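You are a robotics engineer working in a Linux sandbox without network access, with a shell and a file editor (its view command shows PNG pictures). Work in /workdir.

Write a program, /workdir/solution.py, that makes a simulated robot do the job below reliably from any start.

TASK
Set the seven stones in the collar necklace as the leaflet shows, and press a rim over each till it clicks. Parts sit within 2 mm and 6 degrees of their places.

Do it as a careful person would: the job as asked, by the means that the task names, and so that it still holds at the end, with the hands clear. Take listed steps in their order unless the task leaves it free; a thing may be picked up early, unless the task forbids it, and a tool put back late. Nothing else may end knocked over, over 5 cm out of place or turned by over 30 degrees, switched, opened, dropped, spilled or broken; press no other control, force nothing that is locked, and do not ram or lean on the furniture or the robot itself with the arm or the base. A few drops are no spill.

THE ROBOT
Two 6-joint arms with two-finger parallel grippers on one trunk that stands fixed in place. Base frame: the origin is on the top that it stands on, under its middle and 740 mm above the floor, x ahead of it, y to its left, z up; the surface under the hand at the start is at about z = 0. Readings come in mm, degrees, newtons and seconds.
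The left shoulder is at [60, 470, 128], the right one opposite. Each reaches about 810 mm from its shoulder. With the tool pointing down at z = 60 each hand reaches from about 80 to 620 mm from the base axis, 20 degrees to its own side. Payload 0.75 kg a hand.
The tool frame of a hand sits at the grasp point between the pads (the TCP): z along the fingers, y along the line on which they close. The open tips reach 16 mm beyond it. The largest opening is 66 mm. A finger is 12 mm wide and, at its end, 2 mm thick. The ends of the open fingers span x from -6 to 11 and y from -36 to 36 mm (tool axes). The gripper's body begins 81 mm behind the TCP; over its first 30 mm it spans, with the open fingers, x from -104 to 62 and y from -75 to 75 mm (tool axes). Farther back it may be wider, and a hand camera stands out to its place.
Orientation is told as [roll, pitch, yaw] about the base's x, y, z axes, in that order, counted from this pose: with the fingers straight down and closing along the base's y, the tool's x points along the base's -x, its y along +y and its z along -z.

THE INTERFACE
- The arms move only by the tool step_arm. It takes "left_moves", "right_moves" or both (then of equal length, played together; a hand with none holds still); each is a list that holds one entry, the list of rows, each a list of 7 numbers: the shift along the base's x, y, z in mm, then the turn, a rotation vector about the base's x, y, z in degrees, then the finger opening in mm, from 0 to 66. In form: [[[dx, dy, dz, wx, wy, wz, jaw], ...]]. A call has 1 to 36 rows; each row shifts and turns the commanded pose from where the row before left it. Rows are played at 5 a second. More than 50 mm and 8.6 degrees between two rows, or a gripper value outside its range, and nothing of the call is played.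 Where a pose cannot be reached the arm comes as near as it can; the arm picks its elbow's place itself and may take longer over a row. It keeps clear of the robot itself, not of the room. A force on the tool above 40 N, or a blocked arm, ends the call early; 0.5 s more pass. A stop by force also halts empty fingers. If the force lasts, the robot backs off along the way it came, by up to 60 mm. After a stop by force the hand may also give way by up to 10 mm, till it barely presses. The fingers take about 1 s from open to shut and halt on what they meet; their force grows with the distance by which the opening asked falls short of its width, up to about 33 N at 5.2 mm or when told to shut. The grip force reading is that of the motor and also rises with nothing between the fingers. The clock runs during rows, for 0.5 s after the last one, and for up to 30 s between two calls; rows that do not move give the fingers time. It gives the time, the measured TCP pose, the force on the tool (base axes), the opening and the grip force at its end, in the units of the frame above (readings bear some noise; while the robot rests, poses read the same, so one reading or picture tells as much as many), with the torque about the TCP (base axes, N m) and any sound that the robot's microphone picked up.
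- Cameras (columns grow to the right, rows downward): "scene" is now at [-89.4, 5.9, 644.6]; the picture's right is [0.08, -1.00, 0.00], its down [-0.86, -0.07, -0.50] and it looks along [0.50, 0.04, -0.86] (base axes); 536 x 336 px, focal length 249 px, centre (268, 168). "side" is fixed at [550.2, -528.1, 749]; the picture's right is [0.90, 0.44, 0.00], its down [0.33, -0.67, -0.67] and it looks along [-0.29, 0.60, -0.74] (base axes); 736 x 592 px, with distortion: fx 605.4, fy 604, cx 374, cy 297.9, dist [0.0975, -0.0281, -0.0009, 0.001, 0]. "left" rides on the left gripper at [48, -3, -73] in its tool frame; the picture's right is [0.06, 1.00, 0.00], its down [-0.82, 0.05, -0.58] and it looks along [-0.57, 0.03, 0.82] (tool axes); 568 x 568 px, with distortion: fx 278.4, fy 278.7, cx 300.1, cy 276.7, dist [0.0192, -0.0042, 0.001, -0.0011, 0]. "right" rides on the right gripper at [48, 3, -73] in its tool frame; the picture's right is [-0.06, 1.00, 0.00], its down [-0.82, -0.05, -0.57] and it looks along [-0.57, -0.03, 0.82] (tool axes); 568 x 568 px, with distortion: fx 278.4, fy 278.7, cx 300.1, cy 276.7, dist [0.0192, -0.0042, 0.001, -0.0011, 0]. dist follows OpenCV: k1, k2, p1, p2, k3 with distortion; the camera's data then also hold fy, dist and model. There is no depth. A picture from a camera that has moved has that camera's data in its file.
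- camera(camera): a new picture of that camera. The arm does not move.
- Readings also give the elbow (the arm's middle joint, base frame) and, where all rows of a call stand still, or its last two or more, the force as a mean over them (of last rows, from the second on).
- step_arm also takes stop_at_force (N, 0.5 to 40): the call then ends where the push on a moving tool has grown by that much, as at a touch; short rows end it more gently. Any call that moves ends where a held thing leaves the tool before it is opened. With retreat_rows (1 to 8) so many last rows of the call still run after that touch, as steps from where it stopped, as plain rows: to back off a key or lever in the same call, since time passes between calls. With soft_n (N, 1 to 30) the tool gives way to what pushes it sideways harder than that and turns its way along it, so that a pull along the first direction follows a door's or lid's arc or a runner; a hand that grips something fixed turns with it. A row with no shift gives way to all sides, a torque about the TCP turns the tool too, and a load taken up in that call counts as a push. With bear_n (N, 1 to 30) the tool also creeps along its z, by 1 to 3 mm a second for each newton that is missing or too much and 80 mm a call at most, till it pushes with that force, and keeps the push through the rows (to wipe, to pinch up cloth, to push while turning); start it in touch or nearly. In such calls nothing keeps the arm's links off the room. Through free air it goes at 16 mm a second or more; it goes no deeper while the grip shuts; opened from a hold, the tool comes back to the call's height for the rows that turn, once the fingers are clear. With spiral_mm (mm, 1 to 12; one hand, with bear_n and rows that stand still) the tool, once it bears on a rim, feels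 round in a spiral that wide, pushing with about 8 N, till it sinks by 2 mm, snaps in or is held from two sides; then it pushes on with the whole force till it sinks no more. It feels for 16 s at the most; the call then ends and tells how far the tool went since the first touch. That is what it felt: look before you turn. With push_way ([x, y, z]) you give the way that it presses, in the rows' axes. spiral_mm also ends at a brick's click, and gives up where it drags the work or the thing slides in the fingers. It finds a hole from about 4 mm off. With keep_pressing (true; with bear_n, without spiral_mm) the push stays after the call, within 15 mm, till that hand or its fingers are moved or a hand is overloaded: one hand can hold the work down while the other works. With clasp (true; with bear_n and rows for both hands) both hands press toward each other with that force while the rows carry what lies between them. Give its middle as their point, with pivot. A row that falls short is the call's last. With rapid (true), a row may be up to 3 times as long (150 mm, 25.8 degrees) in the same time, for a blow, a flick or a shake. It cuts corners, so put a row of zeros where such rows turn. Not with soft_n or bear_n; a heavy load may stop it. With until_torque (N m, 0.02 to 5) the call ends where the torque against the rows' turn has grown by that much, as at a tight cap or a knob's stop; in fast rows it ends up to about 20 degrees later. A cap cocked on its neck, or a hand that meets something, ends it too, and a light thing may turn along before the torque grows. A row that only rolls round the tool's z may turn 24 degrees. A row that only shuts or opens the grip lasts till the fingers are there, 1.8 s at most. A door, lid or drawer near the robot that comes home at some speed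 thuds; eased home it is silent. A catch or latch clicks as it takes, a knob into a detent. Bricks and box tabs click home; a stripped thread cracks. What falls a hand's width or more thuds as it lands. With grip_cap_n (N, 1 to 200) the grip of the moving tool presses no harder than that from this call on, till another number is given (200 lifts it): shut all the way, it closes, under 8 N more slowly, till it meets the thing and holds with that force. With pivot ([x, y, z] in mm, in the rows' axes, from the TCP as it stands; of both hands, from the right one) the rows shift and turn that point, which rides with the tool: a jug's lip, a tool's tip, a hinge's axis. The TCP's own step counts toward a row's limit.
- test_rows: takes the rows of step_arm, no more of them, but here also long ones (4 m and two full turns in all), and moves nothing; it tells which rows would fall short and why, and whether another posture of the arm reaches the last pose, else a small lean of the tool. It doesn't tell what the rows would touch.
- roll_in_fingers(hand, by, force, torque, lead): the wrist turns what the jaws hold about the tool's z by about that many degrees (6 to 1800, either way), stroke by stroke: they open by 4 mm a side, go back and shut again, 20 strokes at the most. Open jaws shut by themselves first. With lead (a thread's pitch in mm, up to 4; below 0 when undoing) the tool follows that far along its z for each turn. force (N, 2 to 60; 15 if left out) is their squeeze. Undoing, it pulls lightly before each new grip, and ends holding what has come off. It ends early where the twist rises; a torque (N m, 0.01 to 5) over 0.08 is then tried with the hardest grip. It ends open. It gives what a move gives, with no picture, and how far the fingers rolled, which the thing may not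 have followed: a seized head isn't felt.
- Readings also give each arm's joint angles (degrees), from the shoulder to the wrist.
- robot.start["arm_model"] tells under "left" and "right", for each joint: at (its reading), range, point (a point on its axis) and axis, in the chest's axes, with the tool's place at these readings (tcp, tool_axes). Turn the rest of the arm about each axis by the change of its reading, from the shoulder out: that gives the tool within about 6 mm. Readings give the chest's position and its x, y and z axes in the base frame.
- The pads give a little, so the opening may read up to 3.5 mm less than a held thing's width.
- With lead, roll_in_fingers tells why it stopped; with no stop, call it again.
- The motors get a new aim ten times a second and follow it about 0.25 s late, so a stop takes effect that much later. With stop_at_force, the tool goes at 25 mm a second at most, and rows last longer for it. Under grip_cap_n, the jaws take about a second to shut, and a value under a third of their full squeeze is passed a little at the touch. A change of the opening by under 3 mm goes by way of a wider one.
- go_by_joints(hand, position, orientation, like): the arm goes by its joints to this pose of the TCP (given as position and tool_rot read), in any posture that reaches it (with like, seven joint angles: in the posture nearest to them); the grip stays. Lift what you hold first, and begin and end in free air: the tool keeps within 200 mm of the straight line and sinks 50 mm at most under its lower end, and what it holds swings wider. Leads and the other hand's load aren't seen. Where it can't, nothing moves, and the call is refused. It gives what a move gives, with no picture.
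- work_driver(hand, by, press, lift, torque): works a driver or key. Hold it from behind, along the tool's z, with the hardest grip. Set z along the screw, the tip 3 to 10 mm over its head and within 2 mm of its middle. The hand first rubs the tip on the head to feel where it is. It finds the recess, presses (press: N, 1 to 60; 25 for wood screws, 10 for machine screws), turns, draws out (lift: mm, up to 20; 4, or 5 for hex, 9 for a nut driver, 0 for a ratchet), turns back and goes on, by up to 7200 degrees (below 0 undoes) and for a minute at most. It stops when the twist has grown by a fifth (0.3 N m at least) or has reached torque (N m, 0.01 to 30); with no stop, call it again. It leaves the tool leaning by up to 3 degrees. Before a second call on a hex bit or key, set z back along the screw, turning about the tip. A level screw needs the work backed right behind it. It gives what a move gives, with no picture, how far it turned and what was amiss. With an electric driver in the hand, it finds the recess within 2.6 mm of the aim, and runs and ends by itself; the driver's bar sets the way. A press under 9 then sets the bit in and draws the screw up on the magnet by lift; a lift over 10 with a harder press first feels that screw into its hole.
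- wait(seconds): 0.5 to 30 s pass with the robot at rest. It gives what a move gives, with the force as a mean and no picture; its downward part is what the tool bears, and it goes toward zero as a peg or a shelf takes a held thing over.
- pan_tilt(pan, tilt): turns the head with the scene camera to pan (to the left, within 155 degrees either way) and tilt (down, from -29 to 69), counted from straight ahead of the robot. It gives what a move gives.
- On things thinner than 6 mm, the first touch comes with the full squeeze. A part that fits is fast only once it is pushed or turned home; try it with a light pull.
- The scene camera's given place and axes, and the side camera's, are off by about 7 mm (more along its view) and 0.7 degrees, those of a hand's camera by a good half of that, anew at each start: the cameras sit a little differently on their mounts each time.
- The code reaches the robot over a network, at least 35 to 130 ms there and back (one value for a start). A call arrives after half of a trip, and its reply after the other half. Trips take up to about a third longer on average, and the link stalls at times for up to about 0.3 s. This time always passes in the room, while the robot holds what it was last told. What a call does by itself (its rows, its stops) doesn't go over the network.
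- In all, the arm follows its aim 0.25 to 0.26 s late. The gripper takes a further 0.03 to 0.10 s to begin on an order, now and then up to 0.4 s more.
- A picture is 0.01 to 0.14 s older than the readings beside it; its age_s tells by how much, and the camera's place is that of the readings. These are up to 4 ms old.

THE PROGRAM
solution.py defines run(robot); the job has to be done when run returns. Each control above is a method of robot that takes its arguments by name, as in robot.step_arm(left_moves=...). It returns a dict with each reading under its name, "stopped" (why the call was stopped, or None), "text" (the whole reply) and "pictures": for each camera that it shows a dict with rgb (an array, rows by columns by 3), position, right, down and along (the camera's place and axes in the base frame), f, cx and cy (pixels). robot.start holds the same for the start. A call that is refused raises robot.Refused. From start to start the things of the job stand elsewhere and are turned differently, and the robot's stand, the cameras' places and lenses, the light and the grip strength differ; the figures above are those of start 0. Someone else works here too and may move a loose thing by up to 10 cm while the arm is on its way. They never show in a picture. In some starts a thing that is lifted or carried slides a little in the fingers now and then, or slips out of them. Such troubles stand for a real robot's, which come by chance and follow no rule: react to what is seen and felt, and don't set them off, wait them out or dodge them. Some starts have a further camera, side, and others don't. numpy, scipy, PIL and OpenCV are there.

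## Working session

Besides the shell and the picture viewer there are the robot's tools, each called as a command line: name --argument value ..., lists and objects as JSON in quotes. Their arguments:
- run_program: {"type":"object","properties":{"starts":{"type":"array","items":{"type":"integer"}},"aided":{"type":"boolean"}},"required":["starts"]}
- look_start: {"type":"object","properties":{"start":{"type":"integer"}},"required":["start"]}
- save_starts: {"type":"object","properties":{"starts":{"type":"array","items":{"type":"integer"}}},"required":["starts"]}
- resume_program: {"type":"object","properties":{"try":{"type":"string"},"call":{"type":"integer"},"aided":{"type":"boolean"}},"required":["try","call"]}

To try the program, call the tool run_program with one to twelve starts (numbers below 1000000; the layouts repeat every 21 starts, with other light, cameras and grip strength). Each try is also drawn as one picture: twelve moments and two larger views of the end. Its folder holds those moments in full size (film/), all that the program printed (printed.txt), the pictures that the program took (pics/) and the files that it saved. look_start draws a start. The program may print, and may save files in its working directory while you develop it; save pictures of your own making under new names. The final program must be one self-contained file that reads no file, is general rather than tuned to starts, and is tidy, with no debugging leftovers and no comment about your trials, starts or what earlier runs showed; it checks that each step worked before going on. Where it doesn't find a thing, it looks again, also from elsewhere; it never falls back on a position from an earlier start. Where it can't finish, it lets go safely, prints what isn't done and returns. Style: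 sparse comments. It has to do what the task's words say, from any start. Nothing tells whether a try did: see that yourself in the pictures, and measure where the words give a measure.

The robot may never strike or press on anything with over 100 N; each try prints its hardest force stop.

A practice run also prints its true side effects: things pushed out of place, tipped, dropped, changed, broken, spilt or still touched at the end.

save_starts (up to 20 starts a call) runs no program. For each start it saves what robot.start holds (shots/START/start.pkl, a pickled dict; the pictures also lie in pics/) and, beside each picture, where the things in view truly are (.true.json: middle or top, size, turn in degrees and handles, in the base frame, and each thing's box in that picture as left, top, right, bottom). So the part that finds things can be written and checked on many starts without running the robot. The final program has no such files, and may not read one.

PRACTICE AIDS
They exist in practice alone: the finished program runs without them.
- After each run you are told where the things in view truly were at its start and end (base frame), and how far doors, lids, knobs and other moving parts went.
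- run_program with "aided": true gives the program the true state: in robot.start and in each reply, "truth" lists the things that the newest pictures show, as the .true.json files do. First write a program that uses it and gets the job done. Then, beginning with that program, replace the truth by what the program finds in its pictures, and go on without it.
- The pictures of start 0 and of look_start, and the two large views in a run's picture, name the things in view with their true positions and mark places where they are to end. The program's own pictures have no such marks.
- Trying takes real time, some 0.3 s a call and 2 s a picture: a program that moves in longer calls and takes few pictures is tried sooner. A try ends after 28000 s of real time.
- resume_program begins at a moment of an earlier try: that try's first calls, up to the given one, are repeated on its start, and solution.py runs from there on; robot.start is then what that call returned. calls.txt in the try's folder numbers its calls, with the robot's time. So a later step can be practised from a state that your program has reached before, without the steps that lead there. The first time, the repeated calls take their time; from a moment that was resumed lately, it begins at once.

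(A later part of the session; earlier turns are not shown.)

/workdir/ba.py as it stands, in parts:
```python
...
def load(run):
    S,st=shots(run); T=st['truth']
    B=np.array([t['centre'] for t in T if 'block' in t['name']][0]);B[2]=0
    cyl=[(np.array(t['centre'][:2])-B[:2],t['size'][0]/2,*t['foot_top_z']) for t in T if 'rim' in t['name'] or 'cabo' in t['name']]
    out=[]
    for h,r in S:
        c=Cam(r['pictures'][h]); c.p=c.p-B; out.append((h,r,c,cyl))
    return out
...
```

View /workdir/pics/a.png

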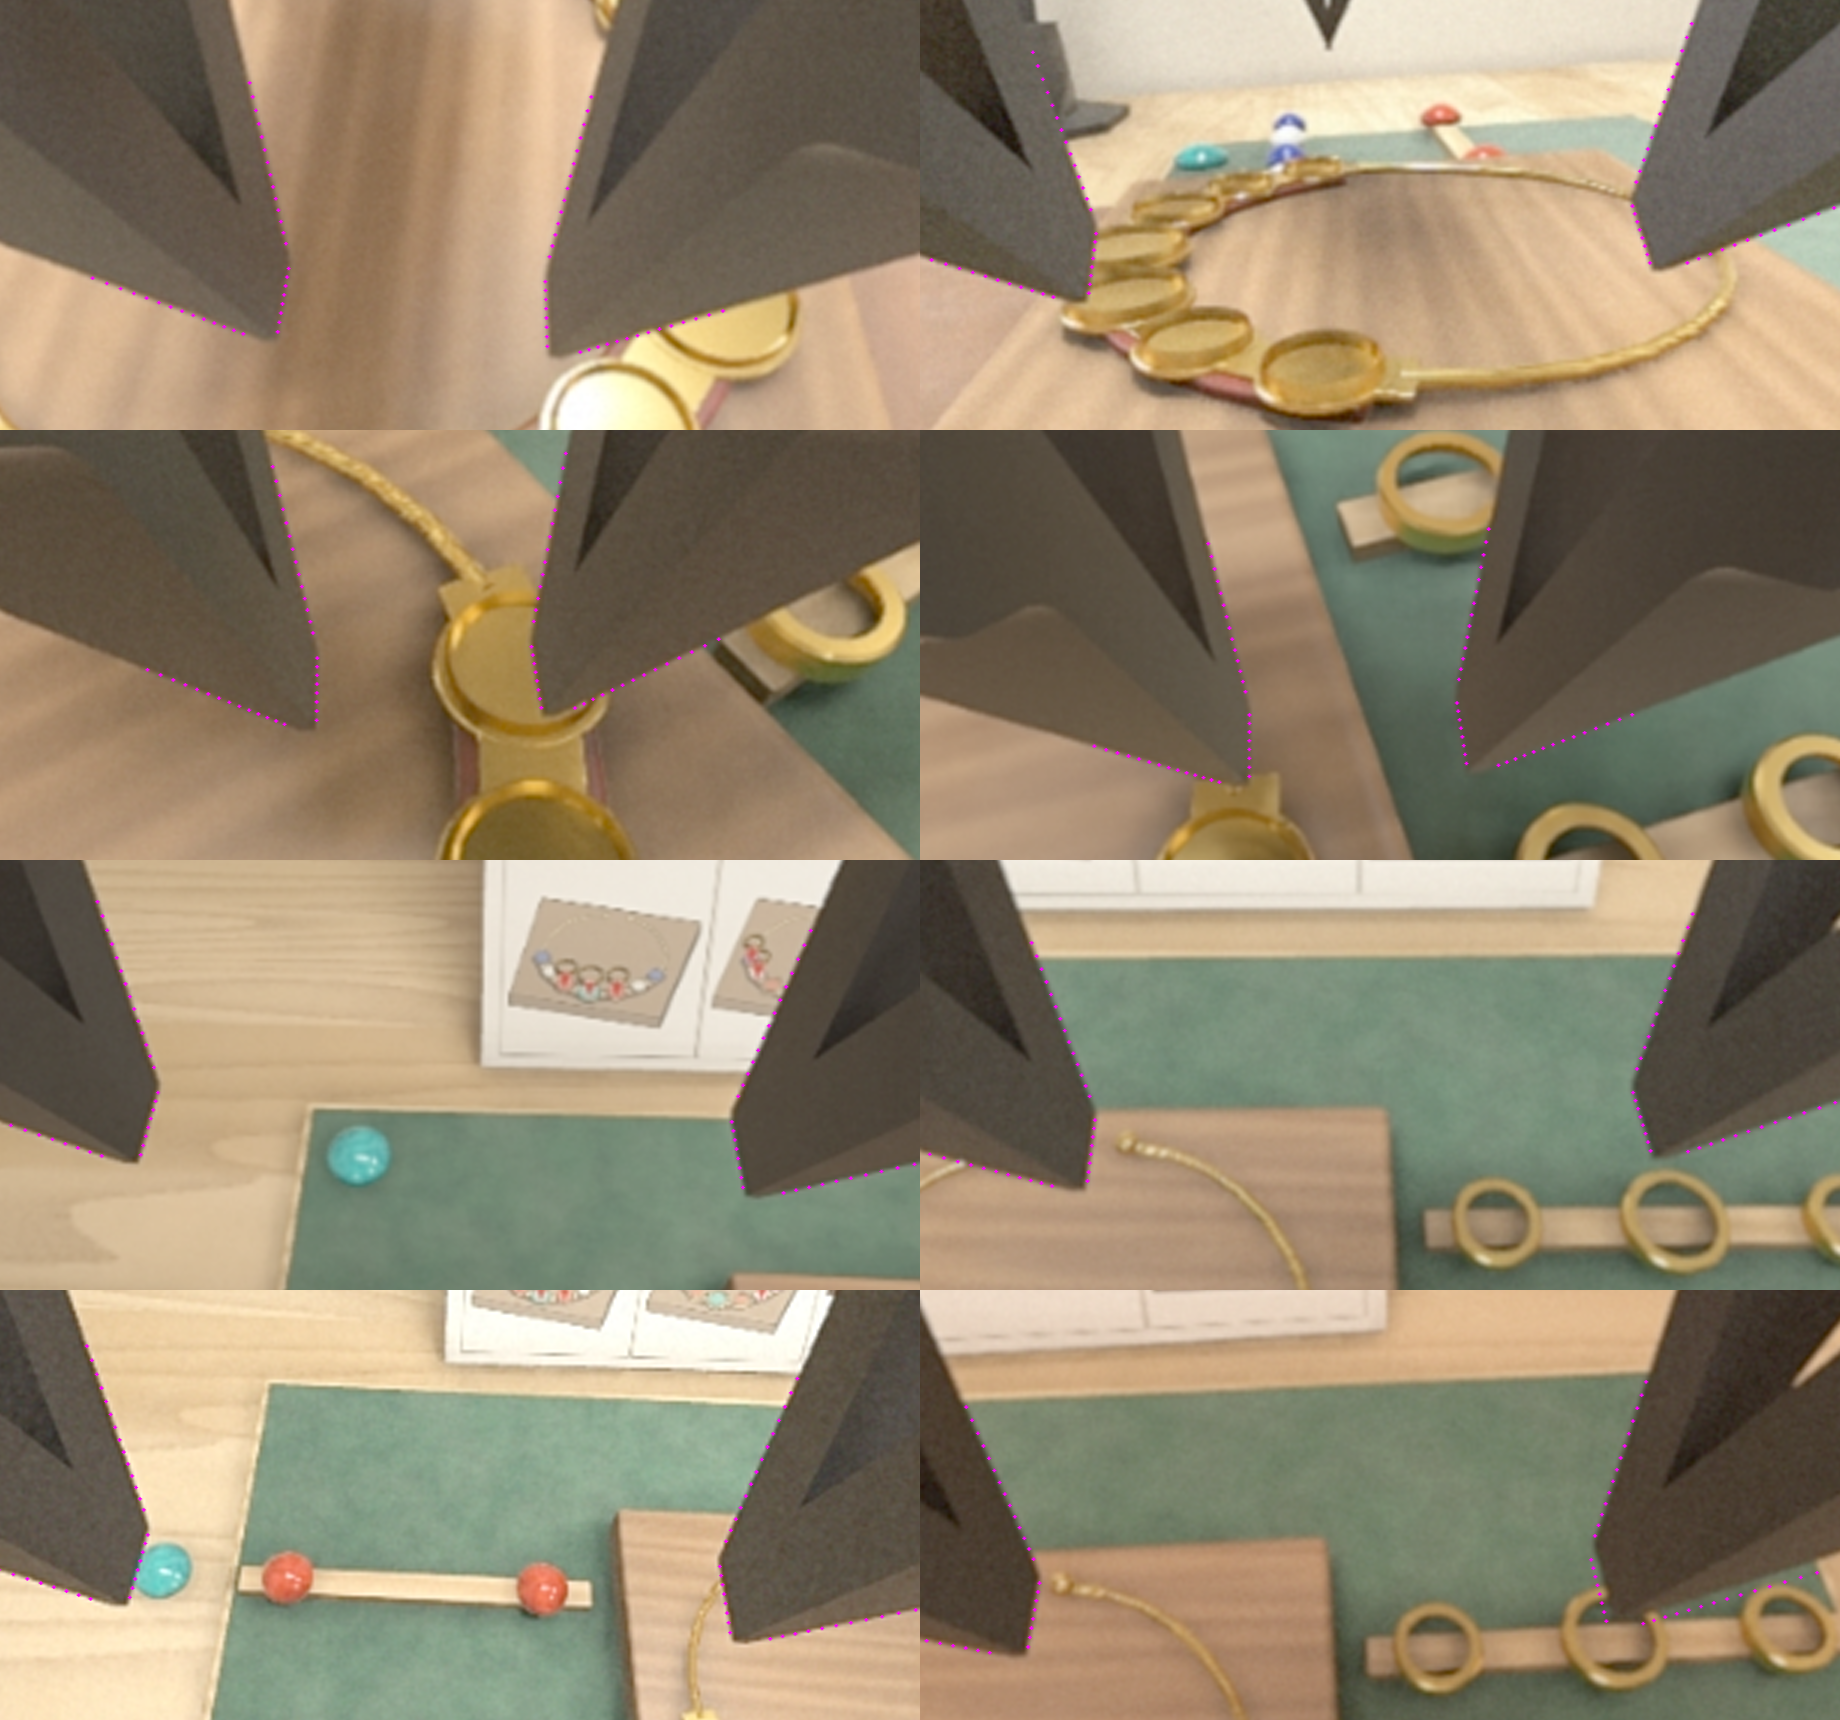

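```bash
mkdir -p /workdir/src && cd /workdir && cat > src/a_geo.py <<'E'
"""Sets the seven stones of the collar necklace and presses a rim over each.

Every hand picture is matched to a model of the work board. That tells where the
fingertips truly are, and the soft arms are steered by it. Lengths are in mm, in
the work frame: base axes turned with the board, origin on the table under the block.
"""
import copy

import cv2
import numpy as np
from scipy.ndimage import gaussian_filter1d
from scipy.spatial.transform import Rotation

DEG = np.pi / 180
UP = np.array([0., 0., 1.])
DOWN = np.diag([-1., 1., -1.])

# Boxes: x from, x to, y from, y to, top.
BOARD = (-105, 185, -300, 300, 8)
MAT = (-101, 181, -296, 296, 8)
BLOCK = (-95, 95, -107.5, 107.5, 32.5)
RAILS = [(x - 6.25, x + 6.25, *ys, 16.2) for x in (-35, 55) for ys in ((120.3, 291.7), (-291.7, -120.3))]

COLLAR_MIDDLE = np.array([12., 0.])
CUP_ANGLES = np.array([66.5, 46.5, 25, 0, -25, -46.5, -66.5]) * DEG
CUPS = COLLAR_MIDDLE + 86 * np.c_[-np.cos(CUP_ANGLES), np.sin(CUP_ANGLES)]
CUP_FLOOR = 37.8
RIM_SEAT = 37.3

STONES = ['lapis', 'moonstone', 'carnelian', 'turquoise', 'carnelian', 'moonstone', 'lapis']
RIMS = ['small rim', 'small rim', 'medium rim', 'large rim', 'medium rim', 'small rim', 'small rim']
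LEAFLET_STEPS = [(STONES, (3, 2, 4)), (STONES, (1, 5)), (STONES, (0, 6)), (RIMS, (3, 2, 4)), (RIMS, (1, 5, 0, 6))]
RADIUS = {'turquoise': 15, 'carnelian': 12.5, 'moonstone': 10, 'lapis': 10,
          'large rim': 18, 'medium rim': 15.5, 'small rim': 13}
HEIGHT = {'turquoise': 12, 'carnelian': 12, 'moonstone': 11, 'lapis': 11,
          'large rim': 8, 'medium rim': 8, 'small rim': 8}


def turn(v):
    return Rotation.from_rotvec(v).as_matrix()


def turn_of(R):
    return Rotation.from_matrix(R).as_rotvec()


def norm(v):
    return np.linalg.norm(v, axis=-1)


def soft(x):
    return 1 / (1 + np.exp(-np.clip(x, -30, 30)))


def is_rim(kind):
    return kind in RIMS


def inside(box, p, margin=0):
    x, y = p[..., 0], p[..., 1]
    return (x > box[0] - margin) & (x < box[1] + margin) & (y > box[2] - margin) & (y < box[3] + margin)


def ground(p):
    """Height of the surface under the places p."""
    z = np.zeros(np.shape(p)[:-1])
    for box in (BOARD, *RAILS, BLOCK):
        z = np.where(inside(box, p), box[4], z)
    return z


def profile(kind):
    """Radius and height along the side of a part."""
    r, h = RADIUS[kind], HEIGHT[kind]
    if is_rim(kind):
        return np.array([[r - .3, 0], [r, .5], [r, h - 1.5], [r - 1, h]])
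    a = np.linspace(0, np.pi / 2, 10)
    return np.r_[[[r - 1.2, 0]], np.c_[r * np.cos(a), 3.8 + (h - 3.8) * np.sin(a)]]


class View:
    """A picture with its camera."""

    def __init__(self, picture):
        self.rgb = picture['rgb'].astype(np.float32)
        self.f = np.array([picture['f'], picture.get('fy', picture['f'])])
        self.centre = np.array([picture['cx'], picture['cy']])
        self.dist = np.array(picture.get('dist', np.zeros(5)), float)
        self.p = np.array(picture['position'], float)
        self.R = Rotation.from_matrix(np.c_[picture['right'], picture['down'], picture['along']]).as_matrix()
        self.free = np.ones(self.rgb.shape[:2], np.uint8)

    def placed(self, p, R):
        view = copy.copy(self)
        view.p, view.R = p, R
        return view

    def distort(self, u):
        x, y = u[..., 0], u[..., 1]
        k1, k2, p1, p2, k3 = self.dist
        r = np.minimum(x * x + y * y, 3)
        g = 1 + r * (k1 + r * (k2 + r * k3))
        return np.stack([x * g + 2 * p1 * x * y + p2 * (r + 2 * x * x),
                         y * g + 2 * p2 * x * y + p1 * (r + 2 * y * y)], -1)

    def project(self, X):
        X = (X - self.p) @ self.R
        u = np.clip(X[..., :2] / np.maximum(X[..., 2:], 1e-3), -8, 8)
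        return self.distort(u) * self.f + self.centre

    def on_plane(self, uv, z):
        u = goal = (uv - self.centre) / self.f
        for _ in range(6):
            u = u + goal - self.distort(u)
        ray = np.concatenate([u, np.ones_like(u[..., :1])], -1) @ self.R.T
        return self.p + ray * ((z - self.p[2]) / ray[..., 2])[..., None]

    def sees(self, uv, border=5):
        rows, columns = self.free.shape
        u, v = np.round(uv[..., 0]).astype(int), np.round(uv[..., 1]).astype(int)
        within = (u >= border) & (u < columns - border) & (v >= border) & (v < rows - border)
        return within & (self.free[np.clip(v, 0, rows - 1), np.clip(u, 0, columns - 1)] > 0)

    def without(self, solids):
        """The same view with the pixels of these convex point sets ruled out."""
        view = copy.copy(self)
        view.free = self.free.copy()
        for X in solids:
            if ((X - self.p) @ self.R[:, 2]).min() > 5:
                hull = cv2.convexHull(np.round(self.project(X)).astype(np.int32))
                cv2.fillConvexPoly(view.free, hull, 0)
                cv2.polylines(view.free, [hull], True, 0, 5)
        return view


def sample(image, uv):
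    flat = uv.reshape(-1, 2).astype(np.float32)
    grid = np.pad(flat, ((0, -len(flat) % 256), (0, 0))).reshape(-1, 256, 2)
    values = cv2.remap(image, grid, None, cv2.INTER_LINEAR, borderMode=cv2.BORDER_REPLICATE)
    return values.reshape(-1, *image.shape[2:])[:len(flat)].reshape(uv.shape[:-1] + image.shape[2:])


E
cat > src/b_edge.py <<'E'
# An edge set is (points, tangents, outward directions, looks).

def join(edge_sets):
    return tuple(np.concatenate(column) for column in zip(*edge_sets))


def subset(edges, keep):
    return tuple(column[keep] for column in edges)


def line_edges(a, b, outward, count, look):
    a, b = np.array(a, float), np.array(b, float)
    along = (np.arange(count)[:, None] + .5) / count
    return (a + along * (b - a), np.tile((b - a) / norm(b - a), (count, 1)),
            np.tile(outward, (count, 1)), np.full(count, look))


def box_edges(box, eye, rounding=0., sign=1):
    """Where a box meets the green mat, seen from the eye."""
    sets = []
    for axis in (0, 1):
        lo, hi = box[2 - 2 * axis] + 2 + rounding, box[3 - 2 * axis] - 2 - rounding
        for side, level in zip((-1, 1), box[2 * axis:2 * axis + 2]):
            ahead = side * (eye[axis] - level)
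            z = MAT[4] if ahead > 0 else box[4]
            slant = np.arctan2(abs(ahead), eye[2] - z)
            a, outward = np.zeros(3), np.zeros(3)
            a[axis] = level - side * rounding * (1 - np.cos(slant))
            a[2] = z + np.sign(ahead) * rounding * (1 - np.sin(slant))
            b = a.copy()
            a[1 - axis], b[1 - axis], outward[axis] = lo, hi, side * sign
            sets.append(line_edges(a, b, outward, max(3, int((hi - lo) / 4.5)), 'mat'))
    return join(sets)


def compass(count):
    a = np.arange(count) * 2 * np.pi / count
    return np.c_[np.cos(a), np.sin(a), 0 * a]


def round_edges(side, foot, eye, look, count=40, hole=False):
    """The outline of an upright round thing with this side profile, or of a hole in it."""
    out = compass(count)
    foot = np.asarray(foot, float)[..., None, :]
    to_eye = eye - foot - out * side[0, 0] - UP * side[:, 1].mean()
    slope = -(out * to_eye).sum(-1) / to_eye[..., 2]
    extent = side[:, 0] + slope[..., None] * side[:, 1]
    corner = side[extent.argmin(-1) if hole else extent.argmax(-1)]
    points = foot + out * corner[..., :1] + UP * corner[..., 1:]
    return points, np.cross(UP, out), -out if hole else out, np.full(count, look)


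def finger_edges(opening):
    """The outline of both fingertips, in tool axes from the middle between them."""
    sets = []
    for side in (1, -1):
        for a, b, outward, count in (((-12.9, 2.1, -22), (-5.3, 0, -1), (-1, -1, 0), 14),
                                     ((-4.2, -.1, 0), (4.2, -.1, 0), (0, -1, 0), 8),
                                     ((5.3, 2.82, -2), (9.3, 11.45, -22), (1, 0, 0), 14)):
            a, b = ((np.add(p, (0, opening / 2, 0))) * (1, side, 1) for p in (a, b))
            sets.append(line_edges(a, b, np.multiply(outward, (1, side, 1)), count, 'finger'))
    return join(sets)


def finger_solids(opening):
    corners = np.array([(-4.9, -.1, 0), (4.9, -.1, 0), (4.9, 2, 0), (-28, 6.5, -64), (-28, 30, -64),
                        (17, 6.5, -60), (18, 28, -60)]) + (0, opening / 2, 0)
    return [corners, corners * (1, -1, 1)]


def chroma(c):
    """Red and blue against green, as logarithms."""
    c = np.log(c + 6)
    return c[..., 0] - c[..., 1], c[..., 2] - c[..., 1]


def glare(c):
    return soft((c.min(-1) - 200) / 10)


def edge_likeness(look, a, b):
    """How well the colours a inside and b outside suit an edge with this look."""
    (red_a, blue_a), (red_b, blue_b) = chroma(a), chroma(b)
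    if look == 'mat':
        return soft((-red_b - .06) / .03) * soft((red_a - .08) / .03)
    if look == 'gold':
        return np.maximum(soft((blue_b - blue_a - .12) / .05), glare(a) * soft(((a - b).sum(-1) - 60) / 15))
    if look == 'floor':
        return soft((red_b - red_a - .024) / .016) * soft((-blue_b - .5) / .1 + 4 * glare(a))
    if look == 'finger':
        return soft((b.max(-1) - a.max(-1) - 15) / 5) * soft((110 - a.max(-1)) / 10)
    return soft((likeness(look, a) - likeness(look, b) - .25) / .08)


def edge_candidates(view, uv, normal, looks, span):
    """The best few edges along each normal: their offsets in pixels and their merit."""
    t = np.arange(-span - 3, span + 3.01, .5)
    across = np.c_[-normal[:, 1], normal[:, 0]][:, None]
    at = uv[:, None] + normal[:, None] * t[:, None]
    colours = sum(sample(view.rgb, at + s * across) for s in (-1.2, 0, 1.2)) / 3
    step = 2 * norm(gaussian_filter1d(colours, 1.4, axis=1, order=1))[:, 6:-6]
    colours = gaussian_filter1d(colours, 1., axis=1)
    a, b = colours[:, 2:-10], colours[:, 10:-2]
    contrast = step / (norm(a + b) / 2 + 25)
    peak = np.zeros(step.shape, bool)
    peak[:, 1:-1] = (step[:, 1:-1] > step[:, :-2]) & (step[:, 1:-1] >= step[:, 2:])
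    peak &= (contrast > .015) & view.sees(at[:, 6:-6], 2)
    merit = np.zeros(step.shape)
    for look in set(looks):
        these = peak & (looks == look)[:, None]
        merit[these] = edge_likeness(look, a[these], b[these])
    merit *= contrast / (contrast + .03)
    shift = np.zeros(step.shape)
    bend = np.maximum(2 * step[:, 1:-1] - step[:, 2:] - step[:, :-2], 1e-6)
    shift[:, 1:-1] = np.clip(.25 * (step[:, 2:] - step[:, :-2]) / bend, -.5, .5)
    best = np.argsort(-merit, axis=1)[:, :4]
    return np.take_along_axis(t[6:-6] + shift, best, 1), np.take_along_axis(merit, best, 1)


class Match:
    """Fits edges to a picture by shifting them (3 unknowns), or also turning them about the camera (6)."""

    def __init__(self, view, edges, spread):
        self.shift = np.zeros(len(spread))
        self.knowledge = np.zeros_like(spread)
        self.weights = np.zeros(0)
        self.hits = self.share = 0
        prior = np.linalg.inv(spread)
        for stage in range(3):
            uv, normal, J, looks = self.linearise(view, edges)
            if len(uv) < 8:
                self.hits = self.share = 0
                return
            blur = np.sqrt(np.percentile(((J @ spread) * J).sum(1), 80))
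            span = (int(np.clip(3 * blur + 3, 4, 60)), int(np.clip(blur, 4, 12)), 3)[stage]
            self.offsets, self.merit = edge_candidates(view, uv, normal, looks, span)
            self.offsets += (J @ self.shift)[:, None]
            if stage == 0:
                tries = np.random.default_rng(0).normal(size=(800, len(spread))) @ np.linalg.cholesky(spread).T
                tries[0] = 0
                width = max(1.2, blur * (.3 if len(spread) > 3 else .15))
                tries = tries[np.argsort(-self.score(tries, J, prior, width))[:4]]
                widths = np.geomspace(width, max(1., blur / 12), 10)
            else:
                tries = [self.shift]
                widths = np.r_[np.geomspace(span / 3, .7, 6), .7, .7]
            tries = np.array([self.settle(d, J, prior, widths) for d in tries])
            self.shift = tries[self.score(tries, J, prior, widths[-1]).argmax()]
        self.uv, self.looks = uv, looks
        self.knowledge = J.T @ (J * self.weights[:, None])
        self.hits = int((self.weights > .4).sum())
        self.share = self.hits / len(uv)

    def linearise(self, view, edges):
        X, tangent, outward, looks = edges
        if len(self.shift) > 3:
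            X = (X - view.p) @ turn(self.shift[3:]).T + view.p
        X = X + self.shift[:3]
        uv = view.project(X)
        X, uv, tangent, outward, looks = subset((X, uv, tangent, outward, looks), view.sees(uv))
        slopes = np.stack([view.project(X + e * .01) - uv for e in np.eye(3)], -1) * 100
        along = np.einsum('nij,nj->ni', slopes, tangent)
        normal = np.c_[along[:, 1], -along[:, 0]] / (norm(along)[:, None] + 1e-9)
        J = np.einsum('ni,nij->nj', normal, slopes)
        sign = np.sign((J * outward).sum(1))[:, None]
        J = J * sign
        if len(self.shift) > 3:
            J = np.c_[J, np.cross(X - view.p, J)]
        return uv, normal * sign, J, looks

    def nearness(self, expected, width):
        return self.merit * np.exp(-.5 * ((self.offsets - expected[..., None]) / width) ** 2)

    def score(self, tries, J, prior, width):
        fit = np.log1p(5 * self.nearness(tries @ J.T, width).sum(-1)).sum(-1)
        return fit - .5 * ((tries @ prior) * tries).sum(1)

    def settle(self, d, J, prior, widths):
        for width in widths:
            w = self.nearness(J @ d, width)
            w /= w.sum(1, keepdims=True) + .15
            self.weights = w.sum(1)
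            d = np.linalg.solve(J.T @ (J * self.weights[:, None]) + prior * 2 * width ** 2,
                                J.T @ (w * self.offsets).sum(1))
        return d


def cup_edges(i, eye, empty):
    r, foot = RADIUS[STONES[i]], np.r_[CUPS[i], 0]
    flange = round_edges(np.array([[r + 2.72, 36.9], [r + 1.14, 40.36]]), foot, eye, 'gold')
    radial = np.r_[CUPS[i] - COLLAR_MIDDLE, 0] / 86
    sets = [subset(flange, abs(flange[2] @ radial) > 10.2 / (r + 3))]
    if empty:
        X, tangent, inward, looks = round_edges(np.array([[r + .27, CUP_FLOOR], [r + .4, 40.07]]), foot, eye,
                                                'floor', hole=True)
        sets.append((X, tangent, -inward, looks))
    return join(sets)


def board_edges(eye):
    on_mat = join([box_edges(MAT, eye, sign=-1)] + [box_edges(rail, eye) for rail in RAILS])
    X = on_mat[0]
    hidden = np.zeros(len(X), bool)
    for z in (19, 25, BLOCK[4]):
        hidden |= inside(BLOCK, X + (eye - X) * ((z - X[:, 2]) / (eye[2] - X[:, 2]))[:, None], 1)
    return join([subset(on_mat, ~hidden), box_edges(BLOCK, eye, 3.5)])


def locate_board(view):
    """Place and yaw of the board in the base frame, from its green mat; with the share of it that was seen."""
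    cell = 4.
    xs, ys = np.arange(-100, 800, cell), np.arange(-650, 650, cell)
    uv = view.project(np.stack([*np.meshgrid(xs, ys, indexing='ij'), np.full((len(xs), len(ys)), MAT[4])], -1))
    colours = sample(view.rgb, uv)
    red, blue = chroma(colours)
    green = soft((-red - .06) / .04) * soft((-blue + .02) / .04)
    evidence = ((1.3 * green - .3 * soft((colours.max(-1) - 80) / 10) * (1 - green)) * view.sees(uv, 1))
    span = np.arange(-360, 360.1, cell)
    grid = np.stack(np.meshgrid(span, span, indexing='ij'), -1)
    padded = np.pad(evidence, len(span) // 2).astype(np.float32)
    best = (-np.inf, None, None)
    for yaw in np.arange(-30, 30.1, 1.5) * DEG:
        p = grid @ turn(UP * yaw)[:2, :2]
        pattern = np.where(inside(MAT, p), 1., np.where(inside(MAT, p, 40), -1., 0.))
        pattern[inside(BLOCK, p)] = -1
        scores = cv2.matchTemplate(padded, pattern.astype(np.float32), cv2.TM_CCORR) / (pattern > 0).sum()
        i, j = np.unravel_index(scores.argmax(), scores.shape)
        if scores[i, j] > best[0]:
            best = (scores[i, j], np.array([xs[i], ys[j], 0.]), yaw)
    return best


E
cat > t1.py <<'E'
import pickle,json,time
exec(open('src/a_geo.py').read()+open('src/b_edge.py').read())
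np.set_printoptions(precision=2,suppress=True,linewidth=200)
def save(n,im): cv2.imwrite('/workdir/pics/'+n,np.ascontiguousarray(np.clip(im,0,255).astype(np.uint8)[...,::-1]))
OUT=[];ims=[]
for i in range(20):
    st=pickle.load(open(f'shots/{i}/start.pkl','rb')); T={}
    import glob
    for f in glob.glob(f'shots/{i}/pics/*.true.json'):
        for t in json.load(open(f))['things']: T[t['name']+str(t['centre'])]=t
    T=list(T.values())
    B=np.array([t['centre'] for t in T if 'block' in t['name']][0]);B[2]=0
    t0=time.time(); s,p,yaw=locate_board(View(st['pictures']['scene']))
    print(i,'%.2f'%s,p-B,yaw/DEG,'%.2f'%(time.time()-t0),[(t['tilt'],t['foot_top_z'],np.array(t['centre'])-B) for t in T if 'turq' in t['name']])
    for h in('left','right','scene'):
        v=View(st['pictures'][h]); v=v.placed(v.p-(p if h!='scene' else B),v.R)
        if h!='scene':
            R=Rotation.from_euler('xyz',st[h+'_tool_rot'],degrees=True).as_matrix()@DOWN
            tip=np.array(st[h+'_position'])-p+R@[4.2,0,14.3]
            v=v.without([x@R.T+tip for x in finger_solids(60)])
        t0=time.time()
        for k in range(2):
            e=join([board_edges(v.p)]+[cup_edges(j,v.p,True) for j in range(7) if h!='scene'])
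            m=Match(v,e,np.diag(np.r_[12,12,10,2.5*DEG,2.5*DEG,2.5*DEG]**2)/(1,16)[k]/(1 if h!='scene' else 4))
            E=turn(m.shift[3:]); v=v.placed(v.p-E.T@m.shift[:3],E.T@v.R)
            print('    ',h,m.hits,'%.2f'%m.share,m.shift[:3],m.shift[3:]/DEG,'%.2f'%(time.time()-t0),end='')
        print()
        OUT.append((i,h,v,m.share,m.hits,[(t['name'],np.r_[np.array(t['centre'][:2])-B[:2],t['foot_top_z'][0]]) for t in T]))
        if h!='scene' and len(ims)<12 and i%3==0:
            im=v.rgb.copy()*(.6+.4*v.free[...,None])
            for u,w in zip(m.uv,m.weights): cv2.circle(im,tuple(np.int32(u+.5)),1,(0,255,255) if w>.4 else (255,0,255),-1)
            ims.append(im[::-1,::-1])
pickle.dump([(i,h,v.__dict__,*r) for i,h,v,*r in OUT],open('starts.pkl','wb'))
save('a.png',cv2.resize(np.vstack([np.hstack(ims[i:i+4]) for i in(0,4,8)]),None,fx=.85,fy=.85,interpolation=cv2.INTER_AREA))
E
python t1.py
```

```text
0 1.04 [7. 6. 0.] 1.5 0.14 [(0, [8.0, 20.0], array([-99., 245.,  14.]))]
     left 495 0.82 [-3.3  -7.35  0.62] [2.37 0.35 0.49] 0.13     left 497 0.83 [-0.01 -0.01  0.01] [ 0. -0.  0.] 0.22
     right 748 0.75 [-4.49 -6.99  4.21] [-0.42  0.42  0.73] 0.18     right 749 0.75 [-0.   -0.01 -0.  ] [ 0. -0. -0.] 0.27
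     scene 579 0.67 [11.74  1.15 -2.11] [0.22 0.04 0.19] 0.08     scene 577 0.66 [0.25 0.05 0.07] [ 0.    0.02 -0.01] 0.14
1 1.08 [11.  6.  0.] 1.5 0.10 [(0, [8.0, 20.0], array([153., 269.,  14.]))]
     left 395 0.76 [-12.19  -4.61   5.54] [-2.32  2.29  0.17] 0.09     left 396 0.76 [-0.05  0.07 -0.06] [-0.01 -0.01 -0.01] 0.14
     right 785 0.74 [-0.05 -4.85 -6.2 ] [-3.3  -0.98 -1.04] 0.12     right 781 0.73 [-0.03  0.02 -0.01] [-0. -0. -0.] 0.22
     scene 627 0.72 [16.35 -1.6   0.39] [0.36 0.16 0.44] 0.07     scene 627 0.72 [ 0.5  -0.12  0.22] [0.01 0.04 0.01] 0.13
2 1.07 [-7. -6.  0.] 1.5 0.09 [(0, [0.0, 12.0], array([-91., 319.,   6.]))]
     left 282 0.78 [8.46 7.2  0.96] [-2.61  1.05 -0.65] 0.05     left 281 0.77 [ 0.17  0.2  -0.04] [-0.03  0.02 -0.02] 0.08
     right 600 0.75 [ 6.15  8.55 -1.3 ] [ 0.21 -1.38 -2.4 ] 0.08     right 601 0.75 [ 0.    0.04 -0.01] [-0.01  0.    0.  ] 0.14
     scene 631 0.73 [ 9.4  -2.29 -5.62] [-0.28  0.64 -0.07] 0.06     scene 632 0.73 [ 0.17 -0.06 -0.06] [0.   0.01 0.  ] 0.12
3 1.15 [ 3. 10.  0.] -1.5 0.09 [(0, [8.0, 20.0], array([125., 226.,  14.]))]
     left 631 0.84 [  1.21 -17.1   -7.12] [ 3.41 -0.45  0.92] 0.07     left 628 0.83 [-0.04 -0.02  0.02] [ 0. -0.  0.] 0.13
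     right 597 0.64 [-5.84  2.25 -9.24] [ 0.26 -4.8  -1.75] 0.09     right 602 0.69 [-0.08  0.08 -0.01] [-0.01 -0.01 -0.  ] 0.19
     scene 665 0.76 [10.41 -0.43  5.33] [0.67 0.68 0.09] 0.08     scene 665 0.76 [ 0.37 -0.07  0.32] [0.   0.04 0.01] 0.15
4 1.17 [-3. -6.  0.] 0.0 0.13 [(0, [8.0, 20.0], array([153., 220.,  14.]))]
     left 363 0.72 [-5.18  3.04  4.87] [-4.72  0.36  1.54] 0.08     left 363 0.72 [0.01 0.05 0.01] [-0.01  0.    0.  ] 0.14
     right 604 0.73 [ 7.76  6.38 -0.51] [-1.51  0.12  0.56] 0.11     right 602 0.73 [ 0.02 -0.    0.01] [-0.  0.  0.] 0.20
     scene 762 0.88 [ 5.45 -0.38 -6.64] [-0.35  0.42  0.  ] 0.08     scene 761 0.87 [ 0.06  0.04 -0.16] [-0.01 -0.    0.01] 0.16
5 1.12 [11. 16.  0.] 0.0 0.13 [(0, [0.0, 12.0], array([-130.,   78.,    6.]))]
     left 226 0.88 [-5.46 -9.75 -6.72] [-0.59  1.55 -1.04] 0.05     left 225 0.87 [-0.03 -0.07 -0.02] [ 0.01 -0.01  0.  ] 0.08
     right 683 0.76 [-13.37 -15.32   5.46] [-1.25 -0.35  0.97] 0.16     right 684 0.76 [-0.05 -0.02 -0.01] [ 0.   -0.01 -0.  ] 0.27
     scene 661 0.76 [5.56 3.   5.74] [ 0.9  -0.22  0.35] 0.09     scene 656 0.75 [0.22 0.07 0.23] [-0.    0.02 -0.  ] 0.16
6 1.06 [1. 0. 0.] 1.5 0.13 [(0, [0.0, 12.0], array([ 63., 335.,   6.]))]
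     left 818 0.83 [-2.25 -3.87  0.54] [ 1.46 -1.27  1.03] 0.14     left 813 0.82 [-0.05  0.01 -0.02] [-0.   -0.01  0.  ] 0.25
     right 544 0.73 [-0.87 -0.87 -4.58] [-2.28 -0.73  1.19] 0.11     right 547 0.74 [-0.02  0.02  0.  ] [-0. -0. -0.] 0.20
     scene 591 0.68 [6.63 2.27 5.92] [-0.21  0.45  0.23] 0.09     scene 588 0.68 [0.27 0.11 0.3 ] [-0.01  0.03 -0.  ] 0.15
7 1.11 [5. 2. 0.] -1.5 0.12 [(0, [0.0, 12.0], array([-133.,  137.,    6.]))]
     left 697 0.77 [-10.11  -5.45   3.76] [0.46 0.05 2.58] 0.12     left 698 0.77 [-0.04 -0.01 -0.  ] [ 0.   -0.01  0.  ] 0.23
     right 583 0.76 [-4.97 -7.1   0.72] [ 0.08  1.31 -1.91] 0.15     right 587 0.77 [-0.   -0.03  0.01] [0. 0. 0.] 0.26
     scene 654 0.75 [12.32 -1.17 -3.04] [ 0.48  0.15 -0.47] 0.11     scene 654 0.75 [ 0.29 -0.06  0.05] [ 0.01  0.02 -0.  ] 0.20
8 1.13 [-5.  0.  0.] 1.5 0.19 [(0, [0.0, 12.0], array([-102.,  315.,    6.]))]
     left 296 0.70 [-5.34 -0.56  6.63] [-4.15  1.5  -1.75] 0.10     left 295 0.71 [ 0.01  0.13 -0.04] [-0.02  0.   -0.  ] 0.16
     right 244 0.74 [ 2.   -7.7   4.11] [-1.66  0.43  1.4 ] 0.04     right 244 0.74 [-0.   -0.03 -0.01] [ 0.01 -0.    0.  ] 0.07
     scene 647 0.74 [0.42 2.31 2.59] [-0.26  0.44  0.09] 0.06     scene 647 0.74 [0.09 0.11 0.1 ] [-0.01  0.01 -0.  ] 0.12
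9 1.12 [5. 6. 0.] 1.5 0.08 [(29, [0.0, 25.0], array([-110.,  261.,   12.]))]
     left 436 0.83 [-3.1  -3.49  8.38] [-0.72  3.48 -1.1 ] 0.07     left 440 0.83 [ 0.   -0.02 -0.02] [-0.  0.  0.] 0.12
     right 673 0.80 [ 3.86 -6.99 -5.75] [-1.43 -0.18  5.21] 0.10     right 669 0.80 [-0.02 -0.03 -0.  ] [ 0. -0. -0.] 0.19
     scene 635 0.73 [9.07 1.28 7.78] [0.07 0.44 0.65] 0.09     scene 631 0.73 [0.34 0.01 0.38] [-0.    0.04  0.  ] 0.16
10 1.11 [-5.  2.  0.] -1.5 0.09 [(0, [0.0, 12.0], array([ 53., 345.,   6.]))]
     left 501 0.79 [5.27 3.96 0.86] [-1.13  0.88 -5.47] 0.10     left 511 0.80 [0.1  0.05 0.01] [-0.01  0.01 -0.  ] 0.15Traceback (most recent call last):
  File "/workdir/t1.py", line 28, in <module>
    OUT.append((i,h,v,m.share,m.hits,[(t['name'],np.r_[np.array(t['centre'][:2])-B[:2],t['foot_top_z'][0]]) for t in T]))
                                                                                       ~^^^^^^^^^^^^^^
KeyError: 'foot_top_z'
```

View /workdir/pics/a.png

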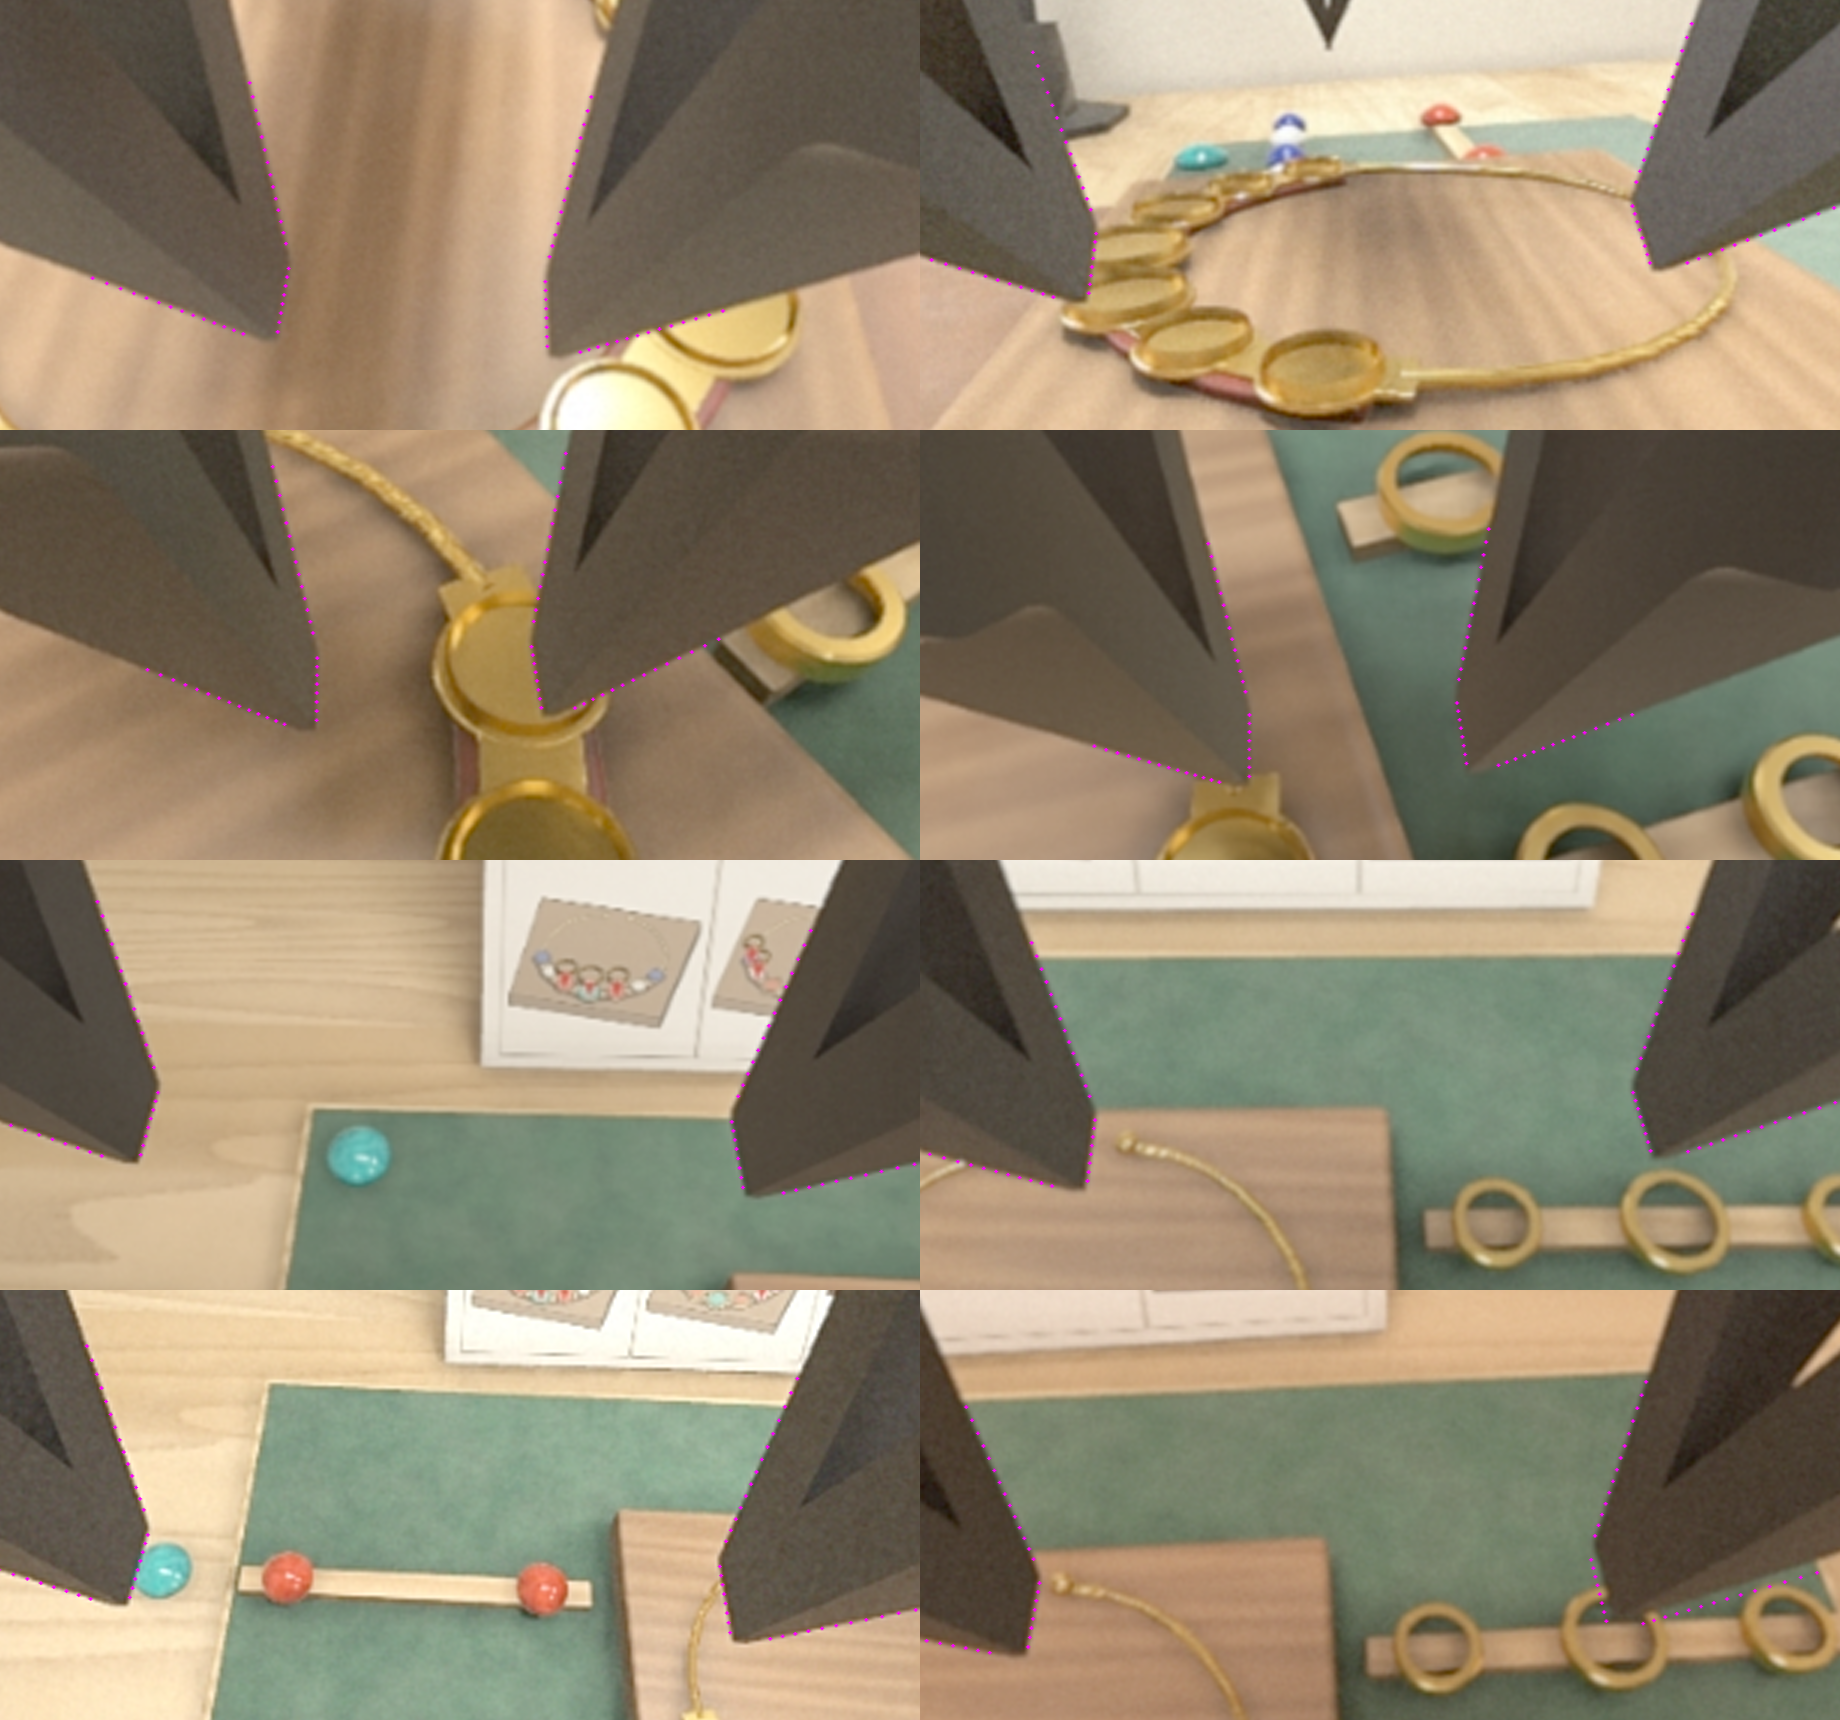

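```bash
cd /workdir && sed -i "s/t\['foot_top_z'\]\[0\]\]) for t in T\]/t['foot_top_z'][0]]) for t in T if 'foot_top_z' in t]/" t1.py && python t1.py | tail -40 | cut -c1-150; grep -h -o '"name": "[^"]*"' shots/*/pics/*.true.json | sort | uniq -c; grep -h -o '{"name": "[^"]*leaf[^}]*}' shots/*/pics/*.true.json | head -3
```

```text
10 1.11 [-5.  2.  0.] -1.5 0.09 [(0, [0.0, 12.0], array([ 53., 345.,   6.]))]
     left 501 0.79 [5.27 3.96 0.86] [-1.13  0.88 -5.47] 0.09     left 511 0.80 [0.1  0.05 0.01] [-0.01  0.01 -0.  ] 0.14
     right 0 0.00 [0. 0. 0.] [0. 0. 0.] 0.00     right 0 0.00 [0. 0. 0.] [0. 0. 0.] 0.01
     scene 654 0.75 [8.18 3.32 1.83] [ 0.11  0.86 -0.34] 0.07     scene 657 0.76 [0.3  0.15 0.21] [-0.01  0.03 -0.01] 0.13
11 1.08 [9. 6. 0.] -1.5 0.09 [(0, [0.0, 12.0], array([-37., 370.,   6.]))]
     left 367 0.77 [-9.65 -6.8  -8.12] [ 3.69 -0.7  -1.97] 0.05     left 366 0.77 [-0.11 -0.2   0.04] [ 0.03 -0.01  0.01] 0.09
     right 477 0.61 [-14.38   0.5   -1.88] [-0.02 -1.31  0.1 ] 0.12     right 478 0.61 [-0.04  0.02 -0.  ] [-0.   -0.01 -0.  ] 0.20
     scene 614 0.71 [11.64  0.29  0.19] [ 0.44 -0.04 -0.26] 0.08     scene 615 0.71 [0.3  0.   0.13] [-0.    0.02  0.  ] 0.13
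12 1.12 [3. 0. 0.] -1.5 0.10 [(0, [8.0, 20.0], array([142., 295.,  14.]))]
     left 323 0.69 [2.76 1.8  2.95] [-1.84  2.39 -0.14] 0.06     left 325 0.70 [0.1  0.05 0.03] [-0.01  0.02  0.  ] 0.10
     right 276 0.74 [-2.58 -3.28  2.77] [-0.68 -0.19  2.33] 0.05     right 277 0.74 [ 0.   -0.02  0.02] [0. 0. 0.] 0.08
     scene 625 0.72 [ 9.02 -0.87  3.92] [ 0.35  0.33 -0.48] 0.09     scene 626 0.72 [ 0.34 -0.04  0.26] [ 0.    0.03 -0.  ] 0.15
13 1.11 [13.  0.  0.] 0.0 0.14 [(0, [8.0, 20.0], array([-84., 235.,  14.]))]
     left 644 0.81 [-15.23  -3.03  -1.05] [ 0.79 -0.44  1.23] 0.12     left 641 0.81 [-0.11 -0.01 -0.02] [ 0.   -0.02  0.  ] 0.21
     right 481 0.72 [ -4.68 -12.75   6.21] [-0.02  2.97  1.94] 0.14     right 476 0.72 [-0.04 -0.02 -0.04] [ 0.   -0.01  0.01] 0.22
     scene 607 0.70 [ 9.05  1.87 -0.44] [-0.11 -0.33 -0.11] 0.09     scene 610 0.70 [0.19 0.08 0.08] [-0.    0.01 -0.  ] 0.14
14 1.21 [-9. -6.  0.] -1.5 0.09 [(17, [-2.0, 22.0], array([130., 315.,  10.]))]
     left 251 0.87 [20.45  1.77 -6.01] [ 3.86 -0.61  0.84] 0.03     left 250 0.87 [ 0.03 -0.17  0.09] [0.03 0.01 0.02] 0.06
     right 272 0.71 [15.64 -1.65  4.61] [ 0.01  3.01 -0.59] 0.04     right 271 0.71 [ 0.11 -0.01 -0.  ] [0.   0.02 0.01] 0.08
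     scene 765 0.88 [-6.62 -2.5   6.43] [ 0.12  0.43 -0.61] 0.07     scene 764 0.88 [-0.01 -0.09  0.11] [0.01 0.   0.  ] 0.13
15 1.10 [19. 10.  0.] -1.5 0.09 [(0, [8.0, 20.0], array([142., 202.,  14.]))]
     left 473 0.82 [-20.89 -12.72   1.76] [-2.81 -0.42  0.4 ] 0.10     left 474 0.82 [-0.23 -0.07 -0.04] [ 0.01 -0.04 -0.  ] 0.15
     right 571 0.78 [-18.63 -11.06  -4.46] [ 1.38  1.02 -1.88] 0.10     right 574 0.78 [-0.03 -0.02 -0.01] [ 0. -0. -0.] 0.16
     scene 636 0.73 [8.01 2.91 8.01] [ 0.48 -0.36 -0.08] 0.07     scene 636 0.73 [0.33 0.12 0.36] [-0.01  0.04 -0.01] 0.12
16 1.16 [  7. -10.   0.] 1.5 0.08 [(0, [8.0, 20.0], array([-86., 237.,  14.]))]
     left 316 0.75 [-12.32   7.37  -4.62] [-0.8  -0.92  1.63] 0.05     left 316 0.75 [-0.03  0.02  0.  ] [-0.   -0.01 -0.  ] 0.08
     right 237 0.81 [ 1.86  0.33 10.12] [ 3.11  6.48 -1.44] 0.05     right 240 0.82 [ 0.15  0.08 -0.02] [-0.01  0.03 -0.  ] 0.07
     scene 668 0.77 [ 1.   -3.41 13.81] [-0.47  0.31  0.29] 0.08     scene 668 0.77 [ 0.25 -0.14  0.47] [0.01 0.04 0.01] 0.15
17 1.16 [-9.  8.  0.] 1.5 0.08 [(0, [8.0, 20.0], array([133., 147.,  14.]))]
     left 515 0.75 [11.49 -8.18  1.81] [ 1.91  1.4  -4.52] 0.08     left 523 0.76 [0.09 0.05 0.04] [-0.    0.02  0.  ] 0.13
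     right 601 0.77 [ 6.64 -4.8   3.8 ] [ 0.49 -0.05 -1.73] 0.08     right 599 0.76 [ 0.03 -0.03  0.01] [ 0.    0.01 -0.  ] 0.15
     scene 725 0.83 [4.07 2.64 4.2 ] [0.31 0.92 0.43] 0.06     scene 727 0.84 [0.21 0.09 0.22] [-0.01  0.02  0.  ] 0.12
18 1.08 [-5. -8.  0.] -1.5 0.08 [(0, [0.0, 12.0], array([-122.,  185.,    6.]))]
     left 212 0.91 [-0.52 14.7  -0.22] [-2.45  0.43  1.6 ] 0.03     left 211 0.91 [ 0.    0.42 -0.19] [-0.07 -0.   -0.01] 0.05
     right 384 0.76 [ 2.75 18.61 -1.4 ] [-2.95 -4.05 -1.82] 0.04     right 388 0.76 [-0.1   0.03 -0.01] [-0.01 -0.02  0.  ] 0.08
     scene 605 0.70 [-1.01  1.08 13.24] [-0.46  0.79 -0.37] 0.07     scene 601 0.69 [0.25 0.09 0.44] [-0.    0.03 -0.01] 0.13
19 1.18 [ 5. -2.  0.] -1.5 0.08 [(0, [0.0, 12.0], array([-125.,  167.,    6.]))]
     left 738 0.80 [ 3.14  1.17 -4.87] [0.23 0.   0.26] 0.10     left 737 0.79 [ 0.01 -0.02  0.  ] [0. 0. 0.] 0.17
     right 751 0.80 [-0.37 -6.3   4.87] [-2.54  0.47  1.31] 0.10     right 750 0.80 [ 0.01 -0.04  0.  ] [0.01 0.   0.  ] 0.17
     scene 733 0.84 [ 0.53 -0.95  5.32] [ 0.25 -0.12 -0.59] 0.06     scene 733 0.84 [ 0.11 -0.03  0.17] [0.   0.01 0.  ] 0.12
    160 "name": "carnelian cabochon"
     80 "name": "collar setting block"
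     76 "name": "green work board"
    160 "name": "lapis cabochon"
     80 "name": "large bezel rim"
    160 "name": "medium bezel rim"
    160 "name": "moonstone cabochon"
      4 "name": "purple cloth"
    320 "name": "small bezel rim"
     80 "name": "turquoise cabochon"
```

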